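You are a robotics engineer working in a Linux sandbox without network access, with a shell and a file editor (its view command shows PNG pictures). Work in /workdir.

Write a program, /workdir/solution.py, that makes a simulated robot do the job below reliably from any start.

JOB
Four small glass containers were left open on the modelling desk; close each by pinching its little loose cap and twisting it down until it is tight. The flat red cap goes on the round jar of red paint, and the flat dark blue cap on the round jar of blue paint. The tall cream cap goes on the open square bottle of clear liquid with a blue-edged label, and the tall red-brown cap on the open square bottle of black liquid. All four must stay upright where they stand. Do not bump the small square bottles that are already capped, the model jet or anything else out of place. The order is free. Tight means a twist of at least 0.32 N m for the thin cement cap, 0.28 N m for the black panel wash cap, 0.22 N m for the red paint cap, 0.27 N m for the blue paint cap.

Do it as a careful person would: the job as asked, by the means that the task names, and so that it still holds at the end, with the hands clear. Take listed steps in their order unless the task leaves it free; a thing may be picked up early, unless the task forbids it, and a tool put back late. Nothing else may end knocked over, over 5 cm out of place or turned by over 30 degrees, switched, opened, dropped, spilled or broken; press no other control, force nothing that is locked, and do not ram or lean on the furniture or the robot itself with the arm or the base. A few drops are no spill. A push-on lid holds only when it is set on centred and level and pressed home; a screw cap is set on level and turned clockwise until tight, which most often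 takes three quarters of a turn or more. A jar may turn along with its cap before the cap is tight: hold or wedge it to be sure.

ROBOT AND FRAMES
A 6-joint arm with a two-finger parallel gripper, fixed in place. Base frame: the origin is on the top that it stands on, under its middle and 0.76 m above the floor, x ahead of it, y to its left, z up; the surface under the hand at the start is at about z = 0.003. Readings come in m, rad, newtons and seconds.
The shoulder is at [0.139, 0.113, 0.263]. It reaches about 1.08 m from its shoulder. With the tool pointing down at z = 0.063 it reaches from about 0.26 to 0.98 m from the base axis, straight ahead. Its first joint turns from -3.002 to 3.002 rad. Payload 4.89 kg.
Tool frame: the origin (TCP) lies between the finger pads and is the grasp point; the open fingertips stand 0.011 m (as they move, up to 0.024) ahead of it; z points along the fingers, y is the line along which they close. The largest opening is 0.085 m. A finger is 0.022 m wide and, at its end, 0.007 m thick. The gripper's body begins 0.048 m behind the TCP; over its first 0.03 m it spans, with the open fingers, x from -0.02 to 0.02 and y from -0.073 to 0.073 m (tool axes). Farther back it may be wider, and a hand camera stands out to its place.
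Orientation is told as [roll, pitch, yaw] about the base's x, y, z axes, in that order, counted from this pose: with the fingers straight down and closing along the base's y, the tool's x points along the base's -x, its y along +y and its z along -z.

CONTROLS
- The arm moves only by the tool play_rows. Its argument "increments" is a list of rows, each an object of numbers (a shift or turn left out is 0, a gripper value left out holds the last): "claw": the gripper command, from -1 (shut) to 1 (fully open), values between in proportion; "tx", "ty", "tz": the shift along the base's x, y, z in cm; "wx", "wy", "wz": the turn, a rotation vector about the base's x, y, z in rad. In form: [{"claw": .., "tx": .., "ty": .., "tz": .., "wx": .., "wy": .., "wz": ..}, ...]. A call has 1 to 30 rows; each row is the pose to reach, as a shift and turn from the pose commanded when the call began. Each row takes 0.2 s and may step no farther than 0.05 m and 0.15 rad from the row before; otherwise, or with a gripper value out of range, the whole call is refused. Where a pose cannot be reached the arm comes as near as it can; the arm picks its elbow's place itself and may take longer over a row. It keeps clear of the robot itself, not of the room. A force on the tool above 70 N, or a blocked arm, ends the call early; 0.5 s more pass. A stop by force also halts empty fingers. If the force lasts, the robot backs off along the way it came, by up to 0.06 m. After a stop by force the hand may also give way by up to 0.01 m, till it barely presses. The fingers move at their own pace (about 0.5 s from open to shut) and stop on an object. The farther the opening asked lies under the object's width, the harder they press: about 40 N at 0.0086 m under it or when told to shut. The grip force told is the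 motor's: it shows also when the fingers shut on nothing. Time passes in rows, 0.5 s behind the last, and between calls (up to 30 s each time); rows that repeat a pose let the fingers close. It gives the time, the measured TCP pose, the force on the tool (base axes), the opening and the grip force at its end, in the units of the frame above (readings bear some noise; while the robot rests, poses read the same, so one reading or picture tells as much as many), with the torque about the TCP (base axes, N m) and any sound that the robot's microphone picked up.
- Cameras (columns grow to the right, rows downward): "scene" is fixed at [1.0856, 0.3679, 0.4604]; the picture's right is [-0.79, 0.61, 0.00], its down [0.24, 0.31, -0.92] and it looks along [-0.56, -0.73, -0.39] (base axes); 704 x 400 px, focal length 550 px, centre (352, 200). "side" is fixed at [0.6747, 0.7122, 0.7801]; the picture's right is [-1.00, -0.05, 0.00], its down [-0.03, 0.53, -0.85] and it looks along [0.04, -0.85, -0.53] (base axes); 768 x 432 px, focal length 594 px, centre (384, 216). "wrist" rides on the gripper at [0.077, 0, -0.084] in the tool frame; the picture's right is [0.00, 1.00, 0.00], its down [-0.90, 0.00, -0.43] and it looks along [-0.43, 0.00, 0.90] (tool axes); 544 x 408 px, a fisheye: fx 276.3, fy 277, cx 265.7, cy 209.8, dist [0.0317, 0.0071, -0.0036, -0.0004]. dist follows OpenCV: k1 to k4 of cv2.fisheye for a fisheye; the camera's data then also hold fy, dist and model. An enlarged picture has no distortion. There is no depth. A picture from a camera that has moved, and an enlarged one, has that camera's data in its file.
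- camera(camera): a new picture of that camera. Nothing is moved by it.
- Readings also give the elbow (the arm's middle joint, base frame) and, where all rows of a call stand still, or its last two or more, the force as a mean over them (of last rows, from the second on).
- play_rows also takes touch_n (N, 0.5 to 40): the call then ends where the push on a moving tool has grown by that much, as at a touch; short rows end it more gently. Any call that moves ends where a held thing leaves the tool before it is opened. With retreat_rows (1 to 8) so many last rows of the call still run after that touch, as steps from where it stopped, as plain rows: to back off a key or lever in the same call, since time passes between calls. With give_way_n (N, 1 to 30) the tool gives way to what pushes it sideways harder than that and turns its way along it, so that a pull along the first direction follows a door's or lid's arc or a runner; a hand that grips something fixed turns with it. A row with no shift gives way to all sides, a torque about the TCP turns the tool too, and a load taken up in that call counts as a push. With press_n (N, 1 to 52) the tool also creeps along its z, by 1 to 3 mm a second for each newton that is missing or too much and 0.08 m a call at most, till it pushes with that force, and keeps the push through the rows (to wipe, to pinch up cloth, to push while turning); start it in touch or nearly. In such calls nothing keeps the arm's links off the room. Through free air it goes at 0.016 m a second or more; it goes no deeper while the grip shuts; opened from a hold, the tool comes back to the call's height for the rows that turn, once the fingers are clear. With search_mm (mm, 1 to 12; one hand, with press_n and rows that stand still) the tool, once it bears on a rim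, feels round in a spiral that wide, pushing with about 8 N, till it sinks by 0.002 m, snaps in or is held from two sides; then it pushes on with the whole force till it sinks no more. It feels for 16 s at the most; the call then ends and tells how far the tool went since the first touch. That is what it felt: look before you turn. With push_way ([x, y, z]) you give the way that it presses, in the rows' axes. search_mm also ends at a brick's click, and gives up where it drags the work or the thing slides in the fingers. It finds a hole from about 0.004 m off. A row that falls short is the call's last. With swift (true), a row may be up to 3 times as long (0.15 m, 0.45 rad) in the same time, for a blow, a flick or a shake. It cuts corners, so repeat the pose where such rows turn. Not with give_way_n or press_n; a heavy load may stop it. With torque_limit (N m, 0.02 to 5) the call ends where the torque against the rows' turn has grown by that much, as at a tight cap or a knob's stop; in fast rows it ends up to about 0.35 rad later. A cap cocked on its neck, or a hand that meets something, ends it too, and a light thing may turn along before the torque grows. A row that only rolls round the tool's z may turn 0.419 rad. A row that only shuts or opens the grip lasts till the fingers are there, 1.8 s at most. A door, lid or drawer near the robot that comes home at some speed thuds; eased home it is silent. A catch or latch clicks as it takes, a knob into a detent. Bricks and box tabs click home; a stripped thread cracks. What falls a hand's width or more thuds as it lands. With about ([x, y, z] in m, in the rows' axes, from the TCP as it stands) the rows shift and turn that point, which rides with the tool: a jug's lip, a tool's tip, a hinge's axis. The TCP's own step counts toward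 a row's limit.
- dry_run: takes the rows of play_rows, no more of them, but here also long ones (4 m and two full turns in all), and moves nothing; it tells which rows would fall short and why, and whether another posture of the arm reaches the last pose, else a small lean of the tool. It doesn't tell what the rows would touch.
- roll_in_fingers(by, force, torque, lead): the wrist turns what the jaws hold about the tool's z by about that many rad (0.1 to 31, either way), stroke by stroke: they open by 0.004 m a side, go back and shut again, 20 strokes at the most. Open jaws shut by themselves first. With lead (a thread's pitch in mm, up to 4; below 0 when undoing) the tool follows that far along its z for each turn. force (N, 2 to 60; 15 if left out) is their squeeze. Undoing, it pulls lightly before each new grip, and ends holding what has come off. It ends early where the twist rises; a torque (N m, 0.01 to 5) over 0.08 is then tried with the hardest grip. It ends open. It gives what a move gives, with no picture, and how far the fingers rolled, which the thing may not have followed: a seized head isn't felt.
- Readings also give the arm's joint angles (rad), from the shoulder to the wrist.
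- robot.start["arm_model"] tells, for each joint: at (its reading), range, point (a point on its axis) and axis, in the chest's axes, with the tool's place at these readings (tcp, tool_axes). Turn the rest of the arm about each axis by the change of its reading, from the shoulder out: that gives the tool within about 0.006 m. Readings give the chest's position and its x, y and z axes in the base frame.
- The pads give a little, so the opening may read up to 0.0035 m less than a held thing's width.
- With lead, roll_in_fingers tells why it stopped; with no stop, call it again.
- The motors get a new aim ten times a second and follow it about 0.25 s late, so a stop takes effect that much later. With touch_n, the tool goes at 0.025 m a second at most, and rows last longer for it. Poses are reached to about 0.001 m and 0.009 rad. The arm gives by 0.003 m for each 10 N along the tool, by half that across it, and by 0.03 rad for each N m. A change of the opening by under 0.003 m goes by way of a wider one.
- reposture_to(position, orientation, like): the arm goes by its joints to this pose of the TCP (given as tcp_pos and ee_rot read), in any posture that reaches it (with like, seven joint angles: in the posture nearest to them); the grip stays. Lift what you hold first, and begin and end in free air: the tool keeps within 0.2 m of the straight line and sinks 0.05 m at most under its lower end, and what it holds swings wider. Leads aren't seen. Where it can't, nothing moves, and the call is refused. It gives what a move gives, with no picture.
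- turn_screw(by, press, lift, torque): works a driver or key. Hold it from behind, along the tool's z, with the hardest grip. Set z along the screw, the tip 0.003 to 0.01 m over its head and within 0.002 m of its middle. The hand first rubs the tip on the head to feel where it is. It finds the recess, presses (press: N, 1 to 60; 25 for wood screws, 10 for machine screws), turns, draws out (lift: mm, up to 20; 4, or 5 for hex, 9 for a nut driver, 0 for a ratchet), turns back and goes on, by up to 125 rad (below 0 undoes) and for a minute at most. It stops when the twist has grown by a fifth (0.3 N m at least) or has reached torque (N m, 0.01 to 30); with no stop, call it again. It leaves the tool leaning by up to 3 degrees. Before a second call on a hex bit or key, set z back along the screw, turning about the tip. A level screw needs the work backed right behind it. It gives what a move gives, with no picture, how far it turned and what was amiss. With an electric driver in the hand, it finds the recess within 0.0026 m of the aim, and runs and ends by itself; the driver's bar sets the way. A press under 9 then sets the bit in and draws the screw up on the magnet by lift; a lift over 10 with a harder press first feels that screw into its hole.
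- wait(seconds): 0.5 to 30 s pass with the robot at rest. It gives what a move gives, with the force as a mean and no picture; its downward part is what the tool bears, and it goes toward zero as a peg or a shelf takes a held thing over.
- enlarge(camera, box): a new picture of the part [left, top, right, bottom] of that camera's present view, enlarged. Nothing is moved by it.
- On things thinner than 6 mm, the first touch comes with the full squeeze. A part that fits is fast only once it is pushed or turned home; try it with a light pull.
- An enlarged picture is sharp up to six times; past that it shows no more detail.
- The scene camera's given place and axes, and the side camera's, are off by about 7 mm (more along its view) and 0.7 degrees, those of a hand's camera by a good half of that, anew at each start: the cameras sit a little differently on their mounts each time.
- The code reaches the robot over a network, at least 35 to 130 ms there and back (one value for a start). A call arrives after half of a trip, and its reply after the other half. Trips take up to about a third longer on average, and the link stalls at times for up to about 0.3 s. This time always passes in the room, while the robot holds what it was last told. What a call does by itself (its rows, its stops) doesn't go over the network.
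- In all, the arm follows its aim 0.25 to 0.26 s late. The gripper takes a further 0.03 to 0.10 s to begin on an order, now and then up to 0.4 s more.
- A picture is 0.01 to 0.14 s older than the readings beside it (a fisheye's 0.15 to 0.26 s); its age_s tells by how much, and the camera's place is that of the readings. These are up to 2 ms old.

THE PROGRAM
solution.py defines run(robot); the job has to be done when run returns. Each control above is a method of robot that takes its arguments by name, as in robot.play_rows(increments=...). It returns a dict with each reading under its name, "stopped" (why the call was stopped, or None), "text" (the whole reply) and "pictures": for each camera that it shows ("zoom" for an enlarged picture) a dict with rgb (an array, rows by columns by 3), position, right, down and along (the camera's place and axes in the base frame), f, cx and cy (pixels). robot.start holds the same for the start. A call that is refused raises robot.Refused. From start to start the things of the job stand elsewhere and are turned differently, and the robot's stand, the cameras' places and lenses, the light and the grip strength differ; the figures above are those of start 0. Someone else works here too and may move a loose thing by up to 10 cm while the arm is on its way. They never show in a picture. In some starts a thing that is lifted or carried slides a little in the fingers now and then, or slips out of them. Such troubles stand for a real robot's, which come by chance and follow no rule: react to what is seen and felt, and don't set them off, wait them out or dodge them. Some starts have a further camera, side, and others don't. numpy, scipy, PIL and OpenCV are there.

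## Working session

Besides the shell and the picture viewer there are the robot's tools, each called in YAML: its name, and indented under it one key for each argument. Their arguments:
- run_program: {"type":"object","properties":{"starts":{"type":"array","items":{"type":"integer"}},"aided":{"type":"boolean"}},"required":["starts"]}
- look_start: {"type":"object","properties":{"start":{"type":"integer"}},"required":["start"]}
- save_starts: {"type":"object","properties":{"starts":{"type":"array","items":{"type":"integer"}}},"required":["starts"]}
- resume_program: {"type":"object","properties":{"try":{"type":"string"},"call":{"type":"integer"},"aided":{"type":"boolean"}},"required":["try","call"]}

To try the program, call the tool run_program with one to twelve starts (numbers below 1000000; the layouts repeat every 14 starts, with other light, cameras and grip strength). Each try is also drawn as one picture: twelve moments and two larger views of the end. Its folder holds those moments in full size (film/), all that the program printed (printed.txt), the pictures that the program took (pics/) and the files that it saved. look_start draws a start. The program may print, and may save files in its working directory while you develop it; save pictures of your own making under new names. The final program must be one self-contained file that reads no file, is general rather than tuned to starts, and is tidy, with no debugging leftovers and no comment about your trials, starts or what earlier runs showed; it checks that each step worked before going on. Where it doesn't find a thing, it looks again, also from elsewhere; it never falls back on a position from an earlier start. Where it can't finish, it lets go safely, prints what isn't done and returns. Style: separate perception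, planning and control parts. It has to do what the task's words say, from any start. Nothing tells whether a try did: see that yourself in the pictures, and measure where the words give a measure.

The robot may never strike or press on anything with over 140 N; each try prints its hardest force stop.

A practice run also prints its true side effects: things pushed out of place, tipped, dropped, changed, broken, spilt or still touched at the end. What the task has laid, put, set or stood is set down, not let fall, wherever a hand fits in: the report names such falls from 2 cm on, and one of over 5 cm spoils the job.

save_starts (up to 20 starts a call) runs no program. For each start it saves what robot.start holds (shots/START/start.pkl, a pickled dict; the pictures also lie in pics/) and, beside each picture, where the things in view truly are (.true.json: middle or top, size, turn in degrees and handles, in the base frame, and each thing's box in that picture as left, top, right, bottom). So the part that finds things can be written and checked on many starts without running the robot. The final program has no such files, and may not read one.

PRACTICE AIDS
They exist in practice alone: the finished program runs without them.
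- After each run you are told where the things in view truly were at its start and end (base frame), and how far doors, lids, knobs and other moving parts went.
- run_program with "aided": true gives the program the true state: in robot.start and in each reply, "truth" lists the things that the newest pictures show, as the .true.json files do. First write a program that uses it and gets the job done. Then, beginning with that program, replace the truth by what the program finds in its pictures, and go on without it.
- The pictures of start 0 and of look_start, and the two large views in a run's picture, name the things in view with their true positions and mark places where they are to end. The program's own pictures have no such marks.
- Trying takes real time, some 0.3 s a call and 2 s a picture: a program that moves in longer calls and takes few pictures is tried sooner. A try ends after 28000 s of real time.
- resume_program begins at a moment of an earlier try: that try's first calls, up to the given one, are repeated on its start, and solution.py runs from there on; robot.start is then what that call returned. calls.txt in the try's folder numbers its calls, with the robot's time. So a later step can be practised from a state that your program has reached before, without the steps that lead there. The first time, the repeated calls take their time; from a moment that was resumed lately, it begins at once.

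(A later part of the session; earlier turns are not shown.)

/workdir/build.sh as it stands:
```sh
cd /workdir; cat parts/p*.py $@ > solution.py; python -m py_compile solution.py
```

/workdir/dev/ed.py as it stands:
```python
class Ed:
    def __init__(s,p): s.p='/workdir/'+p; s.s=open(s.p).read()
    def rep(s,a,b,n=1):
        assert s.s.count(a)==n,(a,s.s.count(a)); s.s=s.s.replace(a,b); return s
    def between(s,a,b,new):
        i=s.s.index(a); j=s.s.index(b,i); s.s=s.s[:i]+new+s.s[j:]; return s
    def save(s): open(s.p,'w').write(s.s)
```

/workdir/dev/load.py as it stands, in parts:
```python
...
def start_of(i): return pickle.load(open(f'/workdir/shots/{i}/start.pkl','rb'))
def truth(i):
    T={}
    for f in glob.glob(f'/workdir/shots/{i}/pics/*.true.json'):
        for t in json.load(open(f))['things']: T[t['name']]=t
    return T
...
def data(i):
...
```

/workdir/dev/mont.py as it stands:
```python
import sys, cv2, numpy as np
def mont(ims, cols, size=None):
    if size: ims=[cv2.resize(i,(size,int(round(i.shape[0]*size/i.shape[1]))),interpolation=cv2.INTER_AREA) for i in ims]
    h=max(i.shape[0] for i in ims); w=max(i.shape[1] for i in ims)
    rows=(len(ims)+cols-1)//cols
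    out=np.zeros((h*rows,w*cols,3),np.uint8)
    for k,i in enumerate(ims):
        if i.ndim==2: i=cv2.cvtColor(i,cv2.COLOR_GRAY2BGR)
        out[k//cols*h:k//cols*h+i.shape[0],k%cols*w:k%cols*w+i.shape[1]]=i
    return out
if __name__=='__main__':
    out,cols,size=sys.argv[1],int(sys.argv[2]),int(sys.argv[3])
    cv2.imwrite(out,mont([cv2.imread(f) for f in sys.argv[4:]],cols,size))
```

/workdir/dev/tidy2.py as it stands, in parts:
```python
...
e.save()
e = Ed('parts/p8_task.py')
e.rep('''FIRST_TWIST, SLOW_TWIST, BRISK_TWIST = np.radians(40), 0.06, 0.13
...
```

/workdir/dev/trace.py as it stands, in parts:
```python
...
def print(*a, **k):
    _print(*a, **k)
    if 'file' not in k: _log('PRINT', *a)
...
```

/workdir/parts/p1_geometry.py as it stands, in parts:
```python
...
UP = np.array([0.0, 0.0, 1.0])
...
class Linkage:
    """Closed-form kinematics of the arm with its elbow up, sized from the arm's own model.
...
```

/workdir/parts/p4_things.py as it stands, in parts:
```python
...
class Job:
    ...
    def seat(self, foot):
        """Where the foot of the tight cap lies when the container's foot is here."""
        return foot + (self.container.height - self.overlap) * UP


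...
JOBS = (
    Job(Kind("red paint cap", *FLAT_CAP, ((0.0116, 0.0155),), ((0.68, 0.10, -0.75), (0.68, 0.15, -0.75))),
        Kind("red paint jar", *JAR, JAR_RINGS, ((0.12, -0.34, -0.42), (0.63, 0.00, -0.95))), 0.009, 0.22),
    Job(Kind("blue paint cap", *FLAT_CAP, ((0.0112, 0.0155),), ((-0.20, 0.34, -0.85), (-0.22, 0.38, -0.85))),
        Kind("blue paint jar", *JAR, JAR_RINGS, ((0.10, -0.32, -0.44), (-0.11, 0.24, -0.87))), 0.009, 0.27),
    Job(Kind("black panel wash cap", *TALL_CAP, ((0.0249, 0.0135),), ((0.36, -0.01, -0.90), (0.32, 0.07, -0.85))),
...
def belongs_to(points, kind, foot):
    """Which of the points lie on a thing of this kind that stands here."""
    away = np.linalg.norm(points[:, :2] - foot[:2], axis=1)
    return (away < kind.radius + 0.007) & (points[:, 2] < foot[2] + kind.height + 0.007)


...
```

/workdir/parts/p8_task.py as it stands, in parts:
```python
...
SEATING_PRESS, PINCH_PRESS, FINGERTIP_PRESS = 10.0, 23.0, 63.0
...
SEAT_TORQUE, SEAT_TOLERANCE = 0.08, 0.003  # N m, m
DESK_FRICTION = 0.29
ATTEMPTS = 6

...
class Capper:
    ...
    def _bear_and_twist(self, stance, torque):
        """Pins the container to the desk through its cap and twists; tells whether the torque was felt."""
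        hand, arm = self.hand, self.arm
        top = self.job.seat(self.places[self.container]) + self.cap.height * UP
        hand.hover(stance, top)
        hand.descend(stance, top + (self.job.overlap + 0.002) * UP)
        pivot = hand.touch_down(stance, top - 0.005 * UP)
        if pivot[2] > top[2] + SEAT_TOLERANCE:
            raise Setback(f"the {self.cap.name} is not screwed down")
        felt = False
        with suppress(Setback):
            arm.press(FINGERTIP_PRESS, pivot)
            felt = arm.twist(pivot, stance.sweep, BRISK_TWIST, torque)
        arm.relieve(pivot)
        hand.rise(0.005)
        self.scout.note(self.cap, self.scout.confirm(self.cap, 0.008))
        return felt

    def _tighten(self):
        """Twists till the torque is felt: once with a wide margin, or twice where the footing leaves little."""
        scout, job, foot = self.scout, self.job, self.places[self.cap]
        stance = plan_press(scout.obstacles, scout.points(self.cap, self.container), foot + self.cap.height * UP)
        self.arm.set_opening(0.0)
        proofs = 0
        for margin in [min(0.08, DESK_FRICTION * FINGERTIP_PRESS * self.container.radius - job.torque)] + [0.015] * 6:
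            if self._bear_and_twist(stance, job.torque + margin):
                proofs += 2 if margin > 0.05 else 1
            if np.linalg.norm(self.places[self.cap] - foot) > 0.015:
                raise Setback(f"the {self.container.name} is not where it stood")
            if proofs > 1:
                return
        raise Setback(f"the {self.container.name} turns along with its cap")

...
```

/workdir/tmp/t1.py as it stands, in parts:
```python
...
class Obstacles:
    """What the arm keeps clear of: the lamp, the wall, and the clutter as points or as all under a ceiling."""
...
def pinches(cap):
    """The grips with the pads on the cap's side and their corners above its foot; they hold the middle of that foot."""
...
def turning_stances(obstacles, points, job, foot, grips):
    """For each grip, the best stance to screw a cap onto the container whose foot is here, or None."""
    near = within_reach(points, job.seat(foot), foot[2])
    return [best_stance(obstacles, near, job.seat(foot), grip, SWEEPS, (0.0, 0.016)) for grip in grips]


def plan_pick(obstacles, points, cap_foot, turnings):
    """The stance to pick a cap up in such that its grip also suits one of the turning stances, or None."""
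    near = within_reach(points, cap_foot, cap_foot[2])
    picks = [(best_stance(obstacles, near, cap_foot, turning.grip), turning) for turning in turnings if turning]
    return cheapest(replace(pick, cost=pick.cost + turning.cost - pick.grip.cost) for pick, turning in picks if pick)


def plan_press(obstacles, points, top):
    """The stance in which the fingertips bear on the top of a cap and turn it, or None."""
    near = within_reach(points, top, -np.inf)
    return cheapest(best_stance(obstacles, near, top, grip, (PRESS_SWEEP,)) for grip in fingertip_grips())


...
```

```bash
cd /workdir && (OMP_NUM_THREADS=1 python dev/t34.py side 121 102 1027 22 1011 1044 > tmp/m1.txt 2>&1 & OMP_NUM_THREADS=1 python dev/t34.py side 1008 5 13 27 1029 1002 > tmp/m2.txt 2>&1; wait); cat tmp/m1.txt tmp/m2.txt | cut -c1-200; OMP_NUM_THREADS=1 python dev/t41.py 121 | cut -c1-200 | head -22; head -20 dev/tight.py | cut -c1-200; grep -l "plan_press" dev/*.py
```

```text
121 9 3 lamp err [ 2. -4.  6.] corners 5 true room start -12 min -12 step 0.005 0.0012 8s
102 4 3 lamp err [-1. -1.  3.] corners 5 true room start 1 min 1 step 0.005 0.0009 9s
1027 5 3 lamp err [ 2. -4.  0.] corners 5 true room start 24 min 23 step 0.012 0.0013 9s
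22 8 3 lamp err [  2.   5. -12.] corners 5 true room start 19 min 19 step 0.017 0.0030 16s
1011 3 3 lamp err [0. 6. 0.] corners 5 true room start 12 min 12 step 0.010 0.0031 20s
1044 8 3 lamp err [ 14.  12. -28.] corners 5 true room start -8 min -8 step 0.007 0.0011 12s
1008 0 3 lamp err [-1.  3.  0.] corners 5 true room start 16 min 16 step 0.012 0.0029 17s
5 5 3 lamp err [-5. -3. 12.] corners 5 true room start -5 min -5 step 0.009 0.0009 12s
13 13 3 lamp err [ 7.  5. 12.] corners 2 true room start 35 min 35 step 0.009 0.0016 5s
27 13 3 lamp err [ 5. -4.  9.] corners 2 true room start 35 min 35 step 0.009 0.0016 6s
1029 7 3 lamp err [-2. -5. -6.] corners 5 true room start 23 min 23 step 0.006 0.0009 13s
1002 8 3 lamp err [-1. -5.  3.] corners 2 true room start 45 min 45 step 0.012 0.0014 5s
[0.1297, -0.3657, 0.419] [-1.751, -0.347, 0.0, 1.922, 1.574, 1.571, -1.751]
[[ 0.13  -0.366  0.419  0.     0.    -1.751]
 [ 0.079 -0.167  0.45   0.054  0.323 -0.586]
 [ 0.207 -0.191  0.502  0.132  0.338  0.796]
 [ 0.572 -0.204  0.471 -0.221  0.574  2.627]
 [ 0.607 -0.104  0.446 -0.333  0.836  2.731]]
max turn step 0.004943561659242572 1198 max shift 0.001221398661354519
[[ -6.187 112.378  17.711 197.102]
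 [ 14.297 139.053  21.72  201.18 ]
 [ 35.023 167.006  25.769 205.277]
 [ 51.681 196.199  29.863 209.393]
 [ 69.647 226.572  34.021 213.528]
 [ 70.    251.174  38.278 217.682]
 [ 70.    272.687  33.629 221.854]
 [ 70.    295.06   26.558 226.045]
 [ 70.    303.349  25.634 231.688]
 [ 70.    298.245  30.27  238.633]
 [ 70.    293.249  35.103 245.495]
 [ 70.    288.505  40.097 252.198]
 [ 70.    284.151  45.226 258.903]
 [ 70.    280.314  50.468 265.632]
 [ 70.    277.099  55.804 272.404]
import sys,re,numpy as np
def vec(s,k): 
    m=re.search(k+r' \[([^\]]*)\]',s); return np.array(m.group(1).split(),float)
for d in sys.argv[1:]:
    L=open(d+'/trace.txt').read().split('\n'); print('==',d)
    on=False
    for i,l in enumerate(L):
        if ' down ' in l:
            on='sweep 20 ' in l
            if on: st=re.search(r'yaw (\S+) pitch (\S+)',l).groups(); last=None; first=None
        if not on: continue
        if 'touch' in l and 'above' in l: t=vec(l,'touch'); first=vec(L[i-1],' p')
        if ' press p' in l: last=l
        if ' twist p' in l:
            r0=float(re.search(r'roll (\S+)',last).group(1)); r1=float(re.search(r'roll (\S+)',l).group(1))
            g=next((x for x in L[i:] if 'glance' in x),'')
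            nm=re.search(r'glance (\w+ \w+)',g).group(1) if g else ''
            print(l.split(']')[0][1:].split()[0],'%-11s'%nm,'y%s p%s'%st,'sunk %.1f'%(first[2]-vec(last,' p')[2]),'F',vec(last,'F').round().astype(int),'w%.1f'%(1e3*float(re.search(r' w (\S+)',last).g
              'HIT' if 'torque' in l else ('slip F%s'%vec(l,'F').round().astype(int)+l.split(' w ')[1][6:40]), 'moved',vec(g,'cap')[:2] if g else '')
dev/t19.py
```

```bash
cd /workdir && cat dev/t19.py | cut -c1-220; grep -n "^def \|^[A-Za-z_]* *=" dev/load.py | cut -c1-160
```

```text
from load import *
import time
K=[k for j in JOBS for k in (j.cap,j.container)]
def base_cloud(i):
    P=tidied(np.load(f'data/cloud{i}.npy')); T=data(i%14)[2]
    for k in K: P=P[~belongs_to(P,k,at_height(T[k.name]['centre'],T[k.name]['foot_top_z'][0]))]
    l=true_lamp(i); P[:,:3]=(P[:,:3]-np.r_[l[:2],0])@turn(UP*l[2])+[0.395,-0.19,0]
    return P
B=[base_cloud(i) for i in (18,24,27)]; d=lambda s:'%4.0f p%3.0f sw%3.0f room %4.1f'%(*np.degrees([s.yaw,s.pitch,s.sweep]),4/(s.cost-(0.25/s.sweep if s.sweep else 0)-0.6*abs(s.pitch))) if s else 'NONE'
for i in map(int,sys.argv[1:]):
    T=data(i)[2]; P=B[i%3].copy(); P[:,:3]=desk(i,P[:,:3]); O=Obstacles(Linkage(start_of(i)),true_lamp(i),true_wall(i,-0.582),P[P[:,2]>0.012])
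    F={k:at_height(T[k.name]['centre'],T[k.name]['foot_top_z'][0]) for k in K}
    for j in JOBS:
        t=time.time(); pts=np.vstack([P]+[hull_of(k,f) for k,f in F.items() if k not in (j.cap,j.container)])
        pl=plan_transfer(O,pts,j,F[j.cap],F[j.container]); F[j.cap]=j.seat(F[j.container]); pr=plan_press(O,pts,F[j.cap]+j.cap.height*UP)
        if j is JOBS[3] or not pl or max(s.cost for s in pl)>0.9: print(i,f'{j.container.name[:8]:8s}',*( [d(s) for s in pl] if pl else ['NONE']),d(pr),'%.0fs'%(time.time()-t),sep=' | ',flush=True)
5:def start_of(i): return pickle.load(open(f'/workdir/shots/{i}/start.pkl','rb'))
6:def truth(i):
11:def desk(i,P):
16:def axes_of(e): return Rotation.from_euler('xyz',e).as_matrix()@FINGERS_DOWN
17:def true_lamp(i): return np.r_[desk(i,[0.395,-0.19,0])[:2],np.pi/4*(i%14==13)]
18:def true_wall(i,y=-0.586):
20:_cache={}
21:def data(i):
30:def grid_of(ims,cols,f,w=None):
35:def topmap(P,mid,half,cell,zmax=0.2,dot=1):
42:def start_views(s,cams):
47:wrap = lambda a: (a + np.pi) % (2 * np.pi) - np.pi
```

```bash
cd /workdir && cat > dev/t42.py <<'EOF'
import sys; sys.path.insert(0,'/workdir/dev')
from load import *
K=[k for j in JOBS for k in (j.cap,j.container)]
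P=np.load('runs/040_start114/cloud.npy').astype(float)
F=dict(zip(K,np.array([[800,-39.6,5.8],[782.3,-383.5,3.4],[850.2,-219.4,4.9],[890.3,-329.5,3.2],[870.7,-119.7,5.2],[735.4,-449.3,3.2],[711.4,-518.6,0.9],[831.3,-458.4,4.2]])/1000))
for k,f in F.items(): P=P[~belongs_to(P,k,f)]
O=Obstacles(Linkage(start_of(2)),np.array([0.393,-0.191,-0.006]),np.array([0.006,1,0,0.573]),P[P[:,2]>0.012])
j=JOBS[int(sys.argv[1])]
seen=[]
for i in range(13):
    if i==4: continue
    T=truth(i) if 0 else data(i)[2]
    seen+=[T[q.container.name]['centre'][:2] for q in JOBS if q.container.radius==j.container.radius]
seen=np.array(seen)
xs=np.arange(0.56,0.93,0.02)
print(j.container.name,'   x .56 -> .92;  # occupied, . ok, t no turn, k no pick, p no press, * a layout has one near')
for y in np.arange(-0.31,-0.50,-0.02):
    line=''
    for x in xs:
        f=np.array([x,y,0.003]); d=np.linalg.norm(P[:,:2]-f[:2],axis=1)
        star='*' if (np.abs(seen-f[:2]).max(1)<=0.0101).any() else ' '
        if ((d<j.container.radius+0.004)&(P[:,2]>0.015)&(P[:,3]<0.003)).sum()>15: line+=' #'+star; continue
        ts=turning_stances(O,P,j,f,pinches(j.cap))
        c='t' if not any(ts) else 'k' if plan_pick(O,P,F[j.cap],ts) is None else 'p' if plan_press(O,P,j.seat(f)+j.cap.height*UP) is None else '.'
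        line+=' '+c+star
    print('%.2f'%y,line,flush=True)
EOF
(OMP_NUM_THREADS=1 timeout 570 python dev/t42.py 1 > tmp/m1.txt 2>&1 & OMP_NUM_THREADS=1 timeout 570 python dev/t42.py 3 > tmp/m2.txt 2>&1; wait); cat tmp/m1.txt tmp/m2.txt | cut -c1-200
```

```text
Traceback (most recent call last):
  File "/workdir/dev/t42.py", line 12, in <module>
    T=truth(i) if 0 else data(i)[2]
                         ~~~~^^^
  File "/workdir/dev/load.py", line 22, in data
    log,T=pickle.load(open(f'/workdir/data/{i}.pkl','rb'))
                      ~~~~^^^^^^^^^^^^^^^^^^^^^^^^^^^^^^^
FileNotFoundError: [Errno 2] No such file or directory: '/workdir/data/0.pkl'
Traceback (most recent call last):
  File "/workdir/dev/t42.py", line 12, in <module>
    T=truth(i) if 0 else data(i)[2]
                         ~~~~^^^
  File "/workdir/dev/load.py", line 22, in data
    log,T=pickle.load(open(f'/workdir/data/{i}.pkl','rb'))
                      ~~~~^^^^^^^^^^^^^^^^^^^^^^^^^^^^^^^
FileNotFoundError: [Errno 2] No such file or directory: '/workdir/data/0.pkl'
```

```bash
cd /workdir && sed -i "s/T=truth(i) if 0 else data(i)\[2\]/T=truth(i)/; s/for q in JOBS if q.container.radius==j.container.radius\]/for q in JOBS if q.container.radius==j.container.radius and q.container.name in T]/" dev/t42.py && (OMP_NUM_THREADS=1 timeout 570 python dev/t42.py 1 > tmp/m1.txt 2>&1 & OMP_NUM_THREADS=1 timeout 570 python dev/t42.py 3 > tmp/m2.txt 2>&1; wait); cat tmp/m1.txt tmp/m2.txt | cut -c1-200
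```

```text
blue paint jar    x .56 -> .92;  # occupied, . ok, t no turn, k no pick, p no press, * a layout has one near
-0.31  #  #  #  #  t  #  #  #  #  .  .  .  .  .  .  .  .  .  # 
-0.33  #  #  #  #  .  .  #  #  #  .  .  .  .  .  .  .  .* .* # 
-0.35  #  #  #  .  .  .* #  #  #  .* .  .  .  .  .  .  .* .  # 
-0.37  .  .  .  .* .  .  .  #  #  .  .  .  .  .  .  .  .* .  # 
-0.39  .  .  #  .  .  .  .  .* .  .  .  .* .  .  .  .  #  #  # 
-0.41  .  #  #  #  .  .  .  .* .  .  .* .  .  .  .  #  #  #  # 
-0.43  .  #  #  #  .  .  .  .  .  .  .  .  .  .  .  #  #  t  # 
thin cement    x .56 -> .92;  # occupied, . ok, t no turn, k no pick, p no press, * a layout has one near
-0.31  #  #  #  #  .  #  #  #  #  #  .  .  .  .  .  .  .  #  # 
-0.33  #  #  #  #  .  #  #  #  #  #  .  .  .  .  .  .  .  .  # 
-0.35  #  #  #  #* .* .  #  #  #  #  .  .* .* .  .  .  .  .  # 
-0.37  .  #  .  .* .  .  #  #  #  .  .  .* .  .* .  .  #  #  # 
-0.39  .  #  #  #  .  .  .  #  .  .* .  .  .  .* .* #  #  #  # 
-0.41  #  #  #  #  #  .  .  .  .  .  .  .  .  .* .  #  #  #  # 
-0.43  #  #  #  #  #  .* .  .* .* .  .  .  .  .  .  #  #  #  # 
-0.45  .  #  #  #  #  .* .  .  .  .* .  .* .  .* .* #  #  p  # 
-0.47  .  #  #  #  .  .  .  .  .  .  .* .* .  .  #  #  #  #  # 
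-0.49  .  .  .  #  #  #  .  .  .  .  #  #  #  #  #  #  #  #  # 
```

```bash
cd /workdir && sh build.sh && python dev/lint.py tmp/final_v1.py && (OMP_NUM_THREADS=1 timeout 550 python dev/mock.py 5 force=1 stall=2 > tmp/m1.txt 2>&1 &  OMP_NUM_THREADS=1 timeout 550 python dev/mock.py 13 > tmp/m2.txt 2>&1; wait); tail -8 tmp/m1.txt tmp/m2.txt 2>/dev/null | cut -c1-200; tail -n 7 tmp/m1.txt | cut -c1-200; tail -n 6 tmp/m2.txt | cut -c1-200; cp solution.py tmp/final_v2.py; md5sum solution.py; ls runs/043_start126/pics | tail -3
```

```text
lines 1726 over 120: 0 max 120
--- 
+++ 
@@ -207 +207,2 @@
-        own_room = np.minimum(2 * slack, apart.min((-2, -1)))
+        in_front = np.minimum(wrist1[..., 0], position[..., 0] - 0.05) - 0.005
+        own_room = np.min([2 * slack, apart.min((-2, -1)), in_front], axis=0)
@@ -776,0 +778,2 @@
+            if np.linalg.norm(self.position - positions[done - 1]) > 0.02:
+                raise Setback('the arm fell short of where it was to go')
   FAULT stall
   FAULT force
red paint jar: closed and tight
blue paint jar: closed and tight
black panel wash: closed and tight
thin cement: closed and tight
calls 359 tight [0.235, 0.292, 0.36, 0.4] held None z 0.283
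red paint jar: closed and tight
blue paint jar: closed and tight
black panel wash: closed and tight
thin cement: closed and tight
calls 303 tight [0.292, 0.292, 0.36, 0.4] held None z 0.283
c4102fa244cbc92889797c7528582668  solution.py
769_zoom.png
781_zoom.json
781_zoom.png
```

```bash
cd /workdir && cat > dev/fix2.py <<'EOF'
import sys; sys.path.insert(0, 'dev')
from ed import Ed
e = Ed('parts/p8_task.py')
e.rep('"""Pins the container to the desk through its cap and twists; tells whether the torque was felt."""',
      '"""Pins the container down through its cap and twists; tells whether the torque was felt, None if cut short."""')
e.rep('''        felt = False
''', '''        felt = None
''')
e.rep('''        proofs = 0
        for margin in [min(0.08, DESK_FRICTION * FINGERTIP_PRESS * self.container.radius - job.torque)] + [0.015] * 6:
            if self._bear_and_twist(stance, job.torque + margin):
                proofs += 2 if margin > 0.05 else 1
''', '''        proofs, margin = 0, min(WIDE_MARGIN, DESK_FRICTION * FINGERTIP_PRESS * self.container.radius - job.torque)
        for _ in range(7):
            felt = self._bear_and_twist(stance, job.torque + margin)
            if felt:
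                proofs += 2 if margin > 0.05 else 1
            if felt is not None:
                margin = LEAST_MARGIN
''')
e.rep('''DESK_FRICTION = 0.29
''', '''WIDE_MARGIN, LEAST_MARGIN = 0.08, 0.015  # N m over the twist that counts as tight
DESK_FRICTION = 0.29
''')
e.save()
EOF
python dev/fix2.py && sh build.sh && python dev/lint.py tmp/final_v2.py && (OMP_NUM_THREADS=1 timeout 550 python dev/mock.py 5 force=1 stall=2 > tmp/m1.txt 2>&1 &  OMP_NUM_THREADS=1 timeout 550 python dev/mock.py 2 spin=2 > tmp/m2.txt 2>&1; wait); tail -n 7 tmp/m1.txt | cut -c1-200; tail -n 8 tmp/m2.txt | cut -c1-200; cp solution.py tmp/final_v3.py; md5sum solution.py
```

```text
lines 1730 over 120: 0 max 120
--- 
+++ 
@@ -901,0 +902 @@
+WIDE_MARGIN, LEAST_MARGIN = (0.08, 0.015)
@@ -1278 +1279 @@
-        felt = False
+        felt = None
@@ -1291,3 +1292,4 @@
-        proofs = 0
-        for margin in [min(0.08, DESK_FRICTION * FINGERTIP_PRESS * self.container.radius - job.torque)] + [0.015] * 6:
-            if self._bear_and_twist(stance, job.torque + margin):
+        proofs, margin = (0, min(WIDE_MARGIN, DESK_FRICTION * FINGERTIP_PRESS * self.container.radius - job.torque))
+        for _ in range(7):
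+            felt = self._bear_and_twist(stance, job.torque + margin)
+            if felt:
@@ -1294,0 +1297,2 @@
+            if felt is not None:
+                margin = LEAST_MARGIN
   FAULT stall
   FAULT force
red paint jar: closed and tight
blue paint jar: closed and tight
black panel wash: closed and tight
thin cement: closed and tight
calls 350 tight [0.292, 0.292, 0.36, 0.4] held None z 0.283
   FAULT spin
   FAULT spin
red paint jar: closed and tight
blue paint jar: closed and tight
black panel wash: closed and tight
thin cement: closed and tight
calls 294 tight [0.292, 0.292, 0.36, 0.4] held None z 0.284
7be30986f9010fba0bde7c783210377d  solution.py
```

run_program:
  starts: [128,129,130,131,132,133,134]

```text
start 128: the program ran to its end; ended at 1261 s after 658 calls; force stops 0; side effects: none; picture: runs/048_start128/film.png
truly, at the start (base frame, m): black panel wash middle [0.735, -0.45, 0.028], turned -29.0 degrees; thin cement middle [0.831, -0.459, 0.028], turned 71.0 degrees; red paint jar middle [0.782, -0.384, 0.024], turned 73.0 degrees; blue paint jar middle [0.89, -0.33, 0.024], turned 180.0 degrees; grey panel wash middle [0.6, -0.43, 0.028], turned -150.0 degrees; desk lamp shade middle [0.395, -0.19, 0.283], turned to 0.0 degrees (shut 0.0, open 45.0); port tailplane middle [0.519, -0.177, 0.061], turned to 0.0 degrees (shut 0.0, open 16.0); port wing middle [0.567, -0.087, 0.072], turned -138.0 degrees; model jet middle [0.686, -0.159, 0.075], turned -150.0 degrees; starboard tailplane middle [0.589, -0.296, 0.061], turned to 0.0 degrees (shut 0.0, open 16.0); port wheel middle [0.613, -0.144, 0.035], turned -150.0 degrees; starboard wing middle [0.69, -0.298, 0.072], turned 18.0 degrees; turntable plate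 middle [0.697, -0.162, 0.02], turned to -0.0 degrees (shut 0.0, open 360.0); work mat middle [0.679, -0.148, 0.004], turned 180.0 degrees; missile pylon middle [0.72, -0.105, 0.031], turned -136.0 degrees; paint turntable middle [0.697, -0.162, 0.009], turned -180.0 degrees
truly, at the end (base frame, m): black panel wash middle [0.733, -0.448, 0.028], turned -24.0 degrees; thin cement middle [0.834, -0.458, 0.028], turned 73.0 degrees; red paint jar middle [0.782, -0.383, 0.024], turned 64.0 degrees; blue paint jar middle [0.89, -0.328, 0.024], turned 163.0 degrees; grey panel wash middle [0.6, -0.43, 0.028], turned -150.0 degrees; model jet middle [0.686, -0.159, 0.075], turned -150.0 degrees; port wing middle [0.567, -0.087, 0.072], turned -138.0 degrees; starboard wing middle [0.69, -0.298, 0.072], turned 18.0 degrees; port wheel middle [0.613, -0.144, 0.035], turned -150.0 degrees; missile pylon middle [0.72, -0.105, 0.031], turned -136.0 degrees; turntable plate middle [0.697, -0.162, 0.02], turned to 0.0 degrees (shut 0.0, open 360.0); port tailplane middle [0.519, -0.177, 0.061], turned to 0.0 degrees (shut 0.0, open 16.0); starboard tailplane middle [0.589, -0.296, 0.061], turned to 0.0 degrees (shut 0.0, open 16.0); paint turntable middle [0.697, -0.162, 0.009], turned 180.0 degrees; work mat middle [0.679, -0.148, 0.004], turned 180.0 degrees; desk lamp shade middle [0.395, -0.19, 0.283], turned to 0.0 degrees (shut 0.0, open 45.0)
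truly, parts that move: desk lamp shade turns from 0 (shut) to 45 (open) degrees: 0 at the start, 0 to 0 on the way, 0 at the end; port tailplane turns from 0 (shut) to 16 (open) degrees: 0 at the start, 0 to 0 on the way, 0 at the end; starboard tailplane turns from 0 (shut) to 16 (open) degrees: 0 at the start, 0 to 0 on the way, 0 at the end; turntable plate turns from 0 (shut) to 360 (open) degrees: -0 at the start, -0 to -0 on the way, 0 at the end; port wing spar turns from 48 (shut) to 0 (open) degrees: 0 at the start, 0 to 0 on the way, 0 at the end; airbrush trigger slides from 0 (shut) to 3 (open) mm: -0 at the start, -0 to -0 on the way, -0 at the end; starboard wing spar turns from 48 (shut) to 0 (open) degrees: 0 at the start, 0 to 0 on the way, 0 at the end
red paint jar: closed and tight
blue paint jar: closed and tight
black panel wash: closed and tight
thin cement: closed and tight

start 129: the program ran to its end; ended at 1219 s after 593 calls; force stops 0; side effects: none; picture: runs/048_start129/film.png
truly, at the start (base frame, m): black panel wash middle [0.785, -0.346, 0.028], turned -176.0 degrees; thin cement middle [0.828, -0.405, 0.028], turned 58.0 degrees; red paint jar middle [0.758, -0.451, 0.024], turned -13.0 degrees; blue paint jar middle [0.939, -0.112, 0.024], turned 7.0 degrees; grey panel wash middle [0.6, -0.43, 0.028], turned -150.0 degrees; desk lamp shade middle [0.395, -0.19, 0.283], turned to 0.0 degrees (shut 0.0, open 45.0); starboard tailplane middle [0.589, -0.296, 0.061], turned to 0.0 degrees (shut 0.0, open 16.0); port tailplane middle [0.519, -0.177, 0.061], turned to 0.0 degrees (shut 0.0, open 16.0); starboard wing middle [0.69, -0.298, 0.072], turned 18.0 degrees; grey panel wash cap middle [0.6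, -0.43, 0.056], turned -150.0 degrees; model jet middle [0.686, -0.159, 0.075], turned -150.0 degrees; port wing middle [0.567, -0.087, 0.072], turned -138.0 degrees; pipette middle [0.449, -0.443, 0.031], turned 107.0 degrees; desk lamp arm middle [0.204, -0.402, 0.309], turned to 0.0 degrees (shut 0.0, open 75.0); pipette middle [0.444, -0.444, 0.039], turned 135.0 degrees; pipette middle [0.445, -0.45, 0.027], turned -93.0 degrees
truly, at the end (base frame, m): black panel wash middle [0.784, -0.344, 0.028], turned -173.0 degrees; thin cement middle [0.826, -0.402, 0.028], turned 58.0 degrees; red paint jar middle [0.758, -0.449, 0.024], turned -23.0 degrees; blue paint jar middle [0.937, -0.111, 0.024], turned -8.0 degrees; grey panel wash middle [0.6, -0.43, 0.028], turned -150.0 degrees; model jet middle [0.686, -0.159, 0.075], turned -150.0 degrees; starboard wing middle [0.69, -0.298, 0.072], turned 18.0 degrees; port wing middle [0.567, -0.087, 0.072], turned -138.0 degrees; port wheel middle [0.613, -0.144, 0.035], turned -150.0 degrees; missile pylon middle [0.72, -0.105, 0.031], turned -136.0 degrees; turntable plate middle [0.697, -0.162, 0.02], turned to -0.0 degrees (shut 0.0, open 360.0); paint turntable middle [0.697, -0.162, 0.009], turned -180.0 degrees; starboard tailplane middle [0.589, -0.296, 0.061], turned to 0.0 degrees (shut 0.0, open 16.0); port tailplane middle [0.519, -0.177, 0.061], turned to 0.0 degrees (shut 0.0, open 16.0); work mat middle [0.679, -0.148, 0.004], turned -180.0 degrees; desk lamp shade middle [0.395, -0.19, 0.283], turned to 0.0 degrees (shut 0.0, open 45.0)
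truly, parts that move: desk lamp shade turns from 0 (shut) to 45 (open) degrees: 0 at the start, 0 to 0 on the way, 0 at the end; starboard tailplane turns from 0 (shut) to 16 (open) degrees: 0 at the start, 0 to 0 on the way, 0 at the end; port tailplane turns from 0 (shut) to 16 (open) degrees: 0 at the start, 0 to 0 on the way, 0 at the end; desk lamp arm turns from 0 (shut) to 75 (open) degrees: 0 at the start, 0 to 0 on the way, 0 at the end; turntable plate turns from 0 (shut) to 360 (open) degrees: -0 at the start, -0 to -0 on the way, -0 at the end; port wing spar turns from 48 (shut) to 0 (open) degrees: 0 at the start, 0 to 0 on the way, 0 at the end; speaker key slides from 0 (shut) to 2 (open) mm: -0 at the start, -0 to -0 on the way, -0 at the end; airbrush trigger slides from 0 (shut) to 3 (open) mm: -0 at the start, -0 to -0 on the way, -0 at the end
red paint jar: closed and tight
blue paint jar: closed and tight
black panel wash: closed and tight
thin cement: closed and tight

start 130: the program ran to its end; ended at 1988 s after 1015 calls; force stops 0; side effects: none; picture: runs/048_start130/film.png
truly, at the start (base frame, m): black panel wash middle [0.677, -0.354, 0.028], turned -159.0 degrees; thin cement middle [0.818, -0.352, 0.028], turned -160.0 degrees; red paint jar middle [0.767, -0.444, 0.024], turned 127.0 degrees; blue paint jar middle [0.838, -0.427, 0.024], turned 170.0 degrees; grey panel wash middle [0.65, -0.43, 0.028], turned -150.0 degrees; desk lamp shade middle [0.445, -0.19, 0.283], turned to 0.0 degrees (shut 0.0, open 45.0); port wing middle [0.617, -0.087, 0.072], turned -138.0 degrees; cockpit canopy middle [0.69, -0.045, 0.012], turned 172.0 degrees; port tailplane middle [0.569, -0.177, 0.061], turned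 to 0.0 degrees (shut 0.0, open 16.0); port wheel middle [0.663, -0.144, 0.035], turned -150.0 degrees; masking marker middle [0.393, -0.073, 0.009], turned -180.0 degrees; model jet middle [0.736, -0.16, 0.075], turned -150.0 degrees; missile pylon middle [0.77, -0.105, 0.031], turned -136.0 degrees; lid middle [0.343, -0.093, 0.009], turned 179.0 degrees; work mat middle [0.729, -0.148, 0.004], turned 180.0 degrees; turntable plate middle [0.747, -0.162, 0.02], turned to -0.0 degrees (shut 0.0, open 360.0)
truly, at the end (base frame, m): black panel wash middle [0.687, -0.354, 0.028], turned -162.0 degrees; thin cement middle [0.823, -0.345, 0.028], turned -148.0 degrees; red paint jar middle [0.754, -0.364, 0.024], turned 112.0 degrees; blue paint jar middle [0.84, -0.427, 0.024], turned 148.0 degrees; grey panel wash middle [0.65, -0.43, 0.028], turned -150.0 degrees; starboard wing middle [0.731, -0.272, 0.083], turned 23.0 degrees; model jet middle [0.703, -0.135, 0.068], turned -134.0 degrees; missile pylon middle [0.781, -0.111, 0.031], turned -148.0 degrees; turntable plate middle [0.747, -0.162, 0.02], turned to -12.1 degrees (shut 0.0, open 360.0); paint turntable middle [0.747, -0.162, 0.009], turned 180.0 degrees; starboard tailplane middle [0.649, -0.294, 0.058], turned to 0.0 degrees (shut 0.0, open 16.0); work mat middle [0.729, -0.148, 0.004], turned 180.0 degrees; port wheel middle [0.638, -0.144, 0.015], turned -133.0 degrees; port wing middle [0.568, -0.112, 0.037], turned -111.0 degrees; desk lamp shade middle [0.445, -0.19, 0.283], turned to 0.0 degrees (shut 0.0, open 45.0); cockpit canopy middle [0.69, -0.045, 0.012], turned 172.0 degrees
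truly, parts that move: desk lamp shade turns from 0 (shut) to 45 (open) degrees: 0 at the start, 0 to 0 on the way, 0 at the end; port tailplane turns from 0 (shut) to 16 (open) degrees: 0 at the start, 0 to 0.4 on the way, 0.4 at the end; turntable plate turns from 0 (shut) to 360 (open) degrees: -0 at the start, -12.1 to -0 on the way, -12.1 at the end; port wing spar turns from 48 (shut) to 0 (open) degrees: 0 at the start, 0 to 0 on the way, 0 at the end; starboard tailplane turns from 0 (shut) to 16 (open) degrees: 0 at the start, 0 to 0.3 on the way, 0 at the end; airbrush trigger slides from 0 (shut) to 3 (open) mm: -0 at the start, -0 to -0 on the way, -0 at the end; starboard wing spar turns from 48 (shut) to 0 (open) degrees: 0 at the start, 0 to 11.1 on the way, 11.1 at the end
red paint jar: the red paint jar has been moved
red paint jar: there is no room for the hand
red paint jar: there is no room for the hand
red paint jar: there is no room for the hand
red paint jar: closed and tight
blue paint jar: closed and tight
black panel wash: closed and tight
thin cement: closed and tight

start 131: the program ran to its end; ended at 1491 s after 742 calls; force stops 0; side effects: none; picture: runs/048_start131/film.png
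truly, at the start (base frame, m): black panel wash middle [0.523, -0.403, 0.028], turned 1.0 degrees; thin cement middle [0.83, -0.393, 0.028], turned -163.0 degrees; red paint jar middle [0.733, -0.351, 0.024], turned 38.0 degrees; blue paint jar middle [0.89, -0.33, 0.024], turned 180.0 degrees; grey panel wash middle [0.6, -0.43, 0.028], turned -150.0 degrees; desk lamp shade middle [0.395, -0.19, 0.283], turned to 0.0 degrees (shut 0.0, open 45.0); port wing middle [0.567, -0.087, 0.072], turned -138.0 degrees; port tailplane middle [0.519, -0.177, 0.061], turned to 0.0 degrees (shut 0.0, open 16.0); masking marker middle [0.343, -0.073, 0.009], turned -180.0 degrees; port wheel middle [0.613, -0.144, 0.035], turned -150.0 degrees; model jet middle [0.686, -0.159, 0.075], turned -150.0 degrees; lid middle [0.293, -0.092, 0.009], turned 179.0 degrees; starboard tailplane middle [0.589, -0.296, 0.061], turned to 0.0 degrees (shut 0.0, open 16.0); cockpit canopy middle [0.64, -0.044, 0.012], turned 172.0 degrees; sanding block middle [0.315, -0.225, 0.011], turned -90.0 degrees; work mat middle [0.679, -0.148, 0.004], turned 180.0 degrees
truly, at the end (base frame, m): black panel wash middle [0.521, -0.4, 0.028], turned 4.0 degrees; thin cement middle [0.824, -0.387, 0.028], turned -157.0 degrees; red paint jar middle [0.731, -0.351, 0.024], turned 25.0 degrees; blue paint jar middle [0.89, -0.327, 0.024], turned 163.0 degrees; grey panel wash middle [0.6, -0.43, 0.028], turned -150.0 degrees; model jet middle [0.686, -0.159, 0.075], turned -150.0 degrees; port wing middle [0.567, -0.087, 0.072], turned -138.0 degrees; starboard wing middle [0.69, -0.298, 0.072], turned 18.0 degrees; missile pylon middle [0.72, -0.105, 0.031], turned -136.0 degrees; port wheel middle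 [0.613, -0.144, 0.035], turned -150.0 degrees; turntable plate middle [0.697, -0.162, 0.02], turned to 0.0 degrees (shut 0.0, open 360.0); paint turntable middle [0.697, -0.162, 0.009], turned 180.0 degrees; work mat middle [0.679, -0.148, 0.004], turned 180.0 degrees; port tailplane middle [0.519, -0.177, 0.061], turned to 0.0 degrees (shut 0.0, open 16.0); starboard tailplane middle [0.589, -0.296, 0.061], turned to 0.0 degrees (shut 0.0, open 16.0); cockpit canopy middle [0.64, -0.044, 0.012], turned 172.0 degrees
truly, parts that move: desk lamp shade turns from 0 (shut) to 45 (open) degrees: 0 at the start, 0 to 0 on the way, 0 at the end; port tailplane turns from 0 (shut) to 16 (open) degrees: 0 at the start, 0 to 0 on the way, 0 at the end; starboard tailplane turns from 0 (shut) to 16 (open) degrees: 0 at the start, 0 to 0 on the way, 0 at the end; turntable plate turns from 0 (shut) to 360 (open) degrees: -0 at the start, -0 to -0 on the way, 0 at the end; port wing spar turns from 48 (shut) to 0 (open) degrees: 0 at the start, 0 to 0 on the way, 0 at the end; speaker key slides from 0 (shut) to 2 (open) mm: -0 at the start, -0 to -0 on the way, -0 at the end; airbrush trigger slides from 0 (shut) to 3 (open) mm: -0 at the start, -0 to -0 on the way, -0 at the end; starboard wing spar turns from 48 (shut) to 0 (open) degrees: 0 at the start, 0 to 0 on the way, 0 at the end
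red paint jar: closed and tight
blue paint jar: closed and tight
black panel wash: closed and tight
thin cement: closed and tight

start 132: the program ran to its end; ended at 1405 s after 722 calls; force stops 0; side effects: none; picture: runs/048_start132/film.png
truly, at the start (base frame, m): black panel wash middle [0.723, -0.425, 0.028], turned -47.0 degrees; thin cement middle [0.826, -0.404, 0.028], turned 42.0 degrees; red paint jar middle [0.668, -0.357, 0.024], turned 99.0 degrees; blue paint jar middle [0.883, -0.356, 0.024], turned -91.0 degrees; grey panel wash middle [0.6, -0.43, 0.028], turned -150.0 degrees; desk lamp arm middle [0.204, -0.402, 0.309], turned to 0.0 degrees (shut 0.0, open 75.0); desk lamp shade middle [0.395, -0.19, 0.283], turned to 0.0 degrees (shut 0.0, open 45.0); paint dish middle [0.3, -0.43, 0.013], turned 180.0 degrees; parts tray middle [0.245, -0.33, 0.012], turned 180.0 degrees; pipette middle [0.444, -0.444, 0.039], turned 135.0 degrees; pipette middle [0.449, -0.461, 0.036], turned -90.0 degrees; pipette middle [0.444, -0.457, 0.026], turned -93.0 degrees; pipette middle [0.453, -0.481, 0.033], turned -89.0 degrees; pipette middle [0.442, -0.487, 0.029], turned -97.0 degrees; pipette middle [0.439, -0.462, 0.019], turned -92.0 degrees; pipette middle [0.441, -0.478, 0.024], turned -93.0 degrees
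truly, at the end (base frame, m): black panel wash middle [0.722, -0.422, 0.028], turned -45.0 degrees; thin cement middle [0.824, -0.399, 0.028], turned 43.0 degrees; red paint jar middle [0.668, -0.355, 0.024], turned 84.0 degrees; blue paint jar middle [0.88, -0.356, 0.024], turned -109.0 degrees; grey panel wash middle [0.6, -0.43, 0.028], turned -150.0 degrees; model jet middle [0.686, -0.159, 0.075], turned -150.0 degrees; port wing middle [0.567, -0.087, 0.072], turned -138.0 degrees; missile pylon middle [0.72, -0.105, 0.031], turned -136.0 degrees; starboard wing middle [0.69, -0.298, 0.072], turned 18.0 degrees; port wheel middle [0.613, -0.144, 0.035], turned -150.0 degrees; turntable plate middle [0.697, -0.162, 0.02], turned to -0.0 degrees (shut 0.0, open 360.0); paint turntable middle [0.697, -0.162, 0.009], turned -180.0 degrees; work mat middle [0.679, -0.148, 0.004], turned -180.0 degrees; port tailplane middle [0.519, -0.177, 0.061], turned to 0.0 degrees (shut 0.0, open 16.0); starboard tailplane middle [0.589, -0.296, 0.061], turned to 0.0 degrees (shut 0.0, open 16.0); cockpit canopy middle [0.64, -0.044, 0.012], turned 173.0 degrees
truly, parts that move: desk lamp arm turns from 0 (shut) to 75 (open) degrees: 0 at the start, 0 to 0 on the way, 0 at the end; desk lamp shade turns from 0 (shut) to 45 (open) degrees: 0 at the start, 0 to 0 on the way, 0 at the end; port tailplane turns from 0 (shut) to 16 (open) degrees: 0 at the start, 0 to 0 on the way, 0 at the end; starboard tailplane turns from 0 (shut) to 16 (open) degrees: 0 at the start, 0 to 0 on the way, 0 at the end; turntable plate turns from 0 (shut) to 360 (open) degrees: -0 at the start, -0 to -0 on the way, -0 at the end; port wing spar turns from 48 (shut) to 0 (open) degrees: 0 at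 the start, 0 to 0 on the way, 0 at the end; airbrush trigger slides from 0 (shut) to 3 (open) mm: -0 at the start, -0 to -0 on the way, -0 at the end; speaker key slides from 0 (shut) to 2 (open) mm: -0 at the start, -0 to -0 on the way, -0 at the end
red paint jar: closed and tight
blue paint jar: closed and tight
black panel wash: closed and tight
thin cement: closed and tight

start 133: the program ran to its end; ended at 1414 s after 699 calls; force stops 0; side effects: none; picture: runs/048_start133/film.png
truly, at the start (base frame, m): black panel wash middle [0.734, -0.383, 0.028], turned -16.0 degrees; thin cement middle [0.638, -0.358, 0.028], turned 170.0 degrees; red paint jar middle [0.533, -0.39, 0.024], turned -147.0 degrees; blue paint jar middle [0.89, -0.33, 0.024], turned 180.0 degrees; grey panel wash middle [0.6, -0.43, 0.028], turned -150.0 degrees; desk lamp arm middle [0.204, -0.402, 0.309], turned to 0.0 degrees (shut 0.0, open 75.0); desk lamp shade middle [0.395, -0.19, 0.283], turned to 0.0 degrees (shut 0.0, open 45.0); desk lamp plug middle [0.04, -0.574, 0.155], turned -180.0 degrees; pipette middle [0.444, -0.444, 0.039], turned 135.0 degrees; pipette middle [0.449, -0.461, 0.036], turned -90.0 degrees; pipette middle [0.453, -0.481, 0.033], turned -89.0 degrees; pipette middle [0.442, -0.487, 0.029], turned -97.0 degrees; pipette middle [0.444, -0.457, 0.026], turned -93.0 degrees; paint dish middle [0.3, -0.43, 0.013], turned 180.0 degrees; pipette middle [0.441, -0.478, 0.024], turned -93.0 degrees; pipette middle [0.442, -0.469, 0.036], turned -92.0 degrees
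truly, at the end (base frame, m): black panel wash middle [0.733, -0.384, 0.028], turned -15.0 degrees; thin cement middle [0.638, -0.358, 0.028], turned 172.0 degrees; red paint jar middle [0.532, -0.388, 0.024], turned -157.0 degrees; blue paint jar middle [0.893, -0.326, 0.024], turned 160.0 degrees; grey panel wash middle [0.6, -0.43, 0.028], turned -150.0 degrees; model jet middle [0.686, -0.159, 0.075], turned -150.0 degrees; port wing middle [0.567, -0.087, 0.072], turned -138.0 degrees; starboard wing middle [0.69, -0.298, 0.072], turned 18.0 degrees; port wheel middle [0.613, -0.144, 0.035], turned -150.0 degrees; missile pylon middle [0.72, -0.105, 0.031], turned -136.0 degrees; turntable plate middle [0.697, -0.162, 0.02], turned to -0.0 degrees (shut 0.0, open 360.0); port tailplane middle [0.519, -0.177, 0.061], turned to 0.0 degrees (shut 0.0, open 16.0); paint turntable middle [0.697, -0.162, 0.009], turned 180.0 degrees; starboard tailplane middle [0.589, -0.296, 0.061], turned to 0.0 degrees (shut 0.0, open 16.0); work mat middle [0.679, -0.148, 0.004], turned 180.0 degrees; desk lamp shade middle [0.395, -0.19, 0.283], turned to 0.0 degrees (shut 0.0, open 45.0)
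truly, parts that move: desk lamp arm turns from 0 (shut) to 75 (open) degrees: 0 at the start, 0 to 0 on the way, 0 at the end; desk lamp shade turns from 0 (shut) to 45 (open) degrees: 0 at the start, 0 to 0 on the way, 0 at the end; port tailplane turns from 0 (shut) to 16 (open) degrees: 0 at the start, 0 to 0 on the way, 0 at the end; starboard tailplane turns from 0 (shut) to 16 (open) degrees: 0 at the start, 0 to 0 on the way, 0 at the end; turntable plate turns from 0 (shut) to 360 (open) degrees: -0 at the start, -0 to -0 on the way, -0 at the end; port wing spar turns from 48 (shut) to 0 (open) degrees: 0 at the start, 0 to 0 on the way, 0 at the end; airbrush trigger slides from 0 (shut) to 3 (open) mm: -0 at the start, -0 to -0 on the way, -0 at the end; speaker key slides from 0 (shut) to 2 (open) mm: -0 at the start, -0 to -0 on the way, -0 at the end
red paint jar: closed and tight
blue paint jar: closed and tight
black panel wash: closed and tight
thin cement: closed and tight

start 134: the program ran to its end; ended at 1261 s after 636 calls; force stops 0; side effects: none; picture: runs/048_start134/film.png
truly, at the start (base frame, m): black panel wash middle [0.767, -0.473, 0.028], turned -133.0 degrees; thin cement middle [0.823, -0.369, 0.028], turned -147.0 degrees; red paint jar middle [0.701, -0.411, 0.024], turned -46.0 degrees; blue paint jar middle [0.89, -0.33, 0.024], turned 180.0 degrees; grey panel wash middle [0.6, -0.43, 0.028], turned -150.0 degrees; desk lamp shade middle [0.395, -0.19, 0.283], turned to 0.0 degrees (shut 0.0, open 45.0); port wing middle [0.567, -0.087, 0.072], turned -138.0 degrees; port tailplane middle [0.519, -0.177, 0.061], turned to 0.0 degrees (shut 0.0, open 16.0); port wheel middle [0.613, -0.144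, 0.035], turned -150.0 degrees; model jet middle [0.686, -0.159, 0.075], turned -150.0 degrees; cockpit canopy middle [0.64, -0.044, 0.012], turned 172.0 degrees; missile pylon middle [0.72, -0.105, 0.031], turned -136.0 degrees; turntable plate middle [0.697, -0.162, 0.02], turned to -0.0 degrees (shut 0.0, open 360.0); starboard tailplane middle [0.589, -0.296, 0.061], turned to 0.0 degrees (shut 0.0, open 16.0); work mat middle [0.679, -0.148, 0.004], turned 180.0 degrees; paint turntable middle [0.697, -0.162, 0.009], turned -180.0 degrees
truly, at the end (base frame, m): black panel wash middle [0.767, -0.472, 0.028], turned -130.0 degrees; thin cement middle [0.822, -0.367, 0.028], turned -144.0 degrees; red paint jar middle [0.703, -0.41, 0.024], turned -56.0 degrees; blue paint jar middle [0.89, -0.33, 0.024], turned 164.0 degrees; grey panel wash middle [0.6, -0.43, 0.028], turned -150.0 degrees; model jet middle [0.686, -0.159, 0.075], turned -150.0 degrees; port wing middle [0.567, -0.087, 0.072], turned -138.0 degrees; starboard wing middle [0.69, -0.298, 0.072], turned 18.0 degrees; missile pylon middle [0.72, -0.105, 0.031], turned -136.0 degrees; port wheel middle [0.613, -0.144, 0.035], turned -150.0 degrees; turntable plate middle [0.697, -0.162, 0.02], turned to 0.0 degrees (shut 0.0, open 360.0); paint turntable middle [0.697, -0.162, 0.009], turned -180.0 degrees; work mat middle [0.679, -0.148, 0.004], turned -180.0 degrees; port tailplane middle [0.519, -0.177, 0.061], turned to 0.0 degrees (shut 0.0, open 16.0); starboard tailplane middle [0.589, -0.296, 0.061], turned to 0.0 degrees (shut 0.0, open 16.0); cockpit canopy middle [0.64, -0.044, 0.012], turned 173.0 degrees
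truly, parts that move: desk lamp shade turns from 0 (shut) to 45 (open) degrees: 0 at the start, 0 to 0 on the way, 0 at the end; port tailplane turns from 0 (shut) to 16 (open) degrees: 0 at the start, 0 to 0 on the way, 0 at the end; turntable plate turns from 0 (shut) to 360 (open) degrees: -0 at the start, -0 to -0 on the way, 0 at the end; starboard tailplane turns from 0 (shut) to 16 (open) degrees: 0 at the start, 0 to 0 on the way, 0 at the end; port wing spar turns from 48 (shut) to 0 (open) degrees: 0 at the start, 0 to 0 on the way, 0 at the end; speaker key slides from 0 (shut) to 2 (open) mm: -0 at the start, -0 to -0 on the way, -0 at the end; airbrush trigger slides from 0 (shut) to 3 (open) mm: -0 at the start, -0 to -0 on the way, -0 at the end
red paint jar: closed and tight
blue paint jar: closed and tight
black panel wash: closed and tight
thin cement: closed and tight
```

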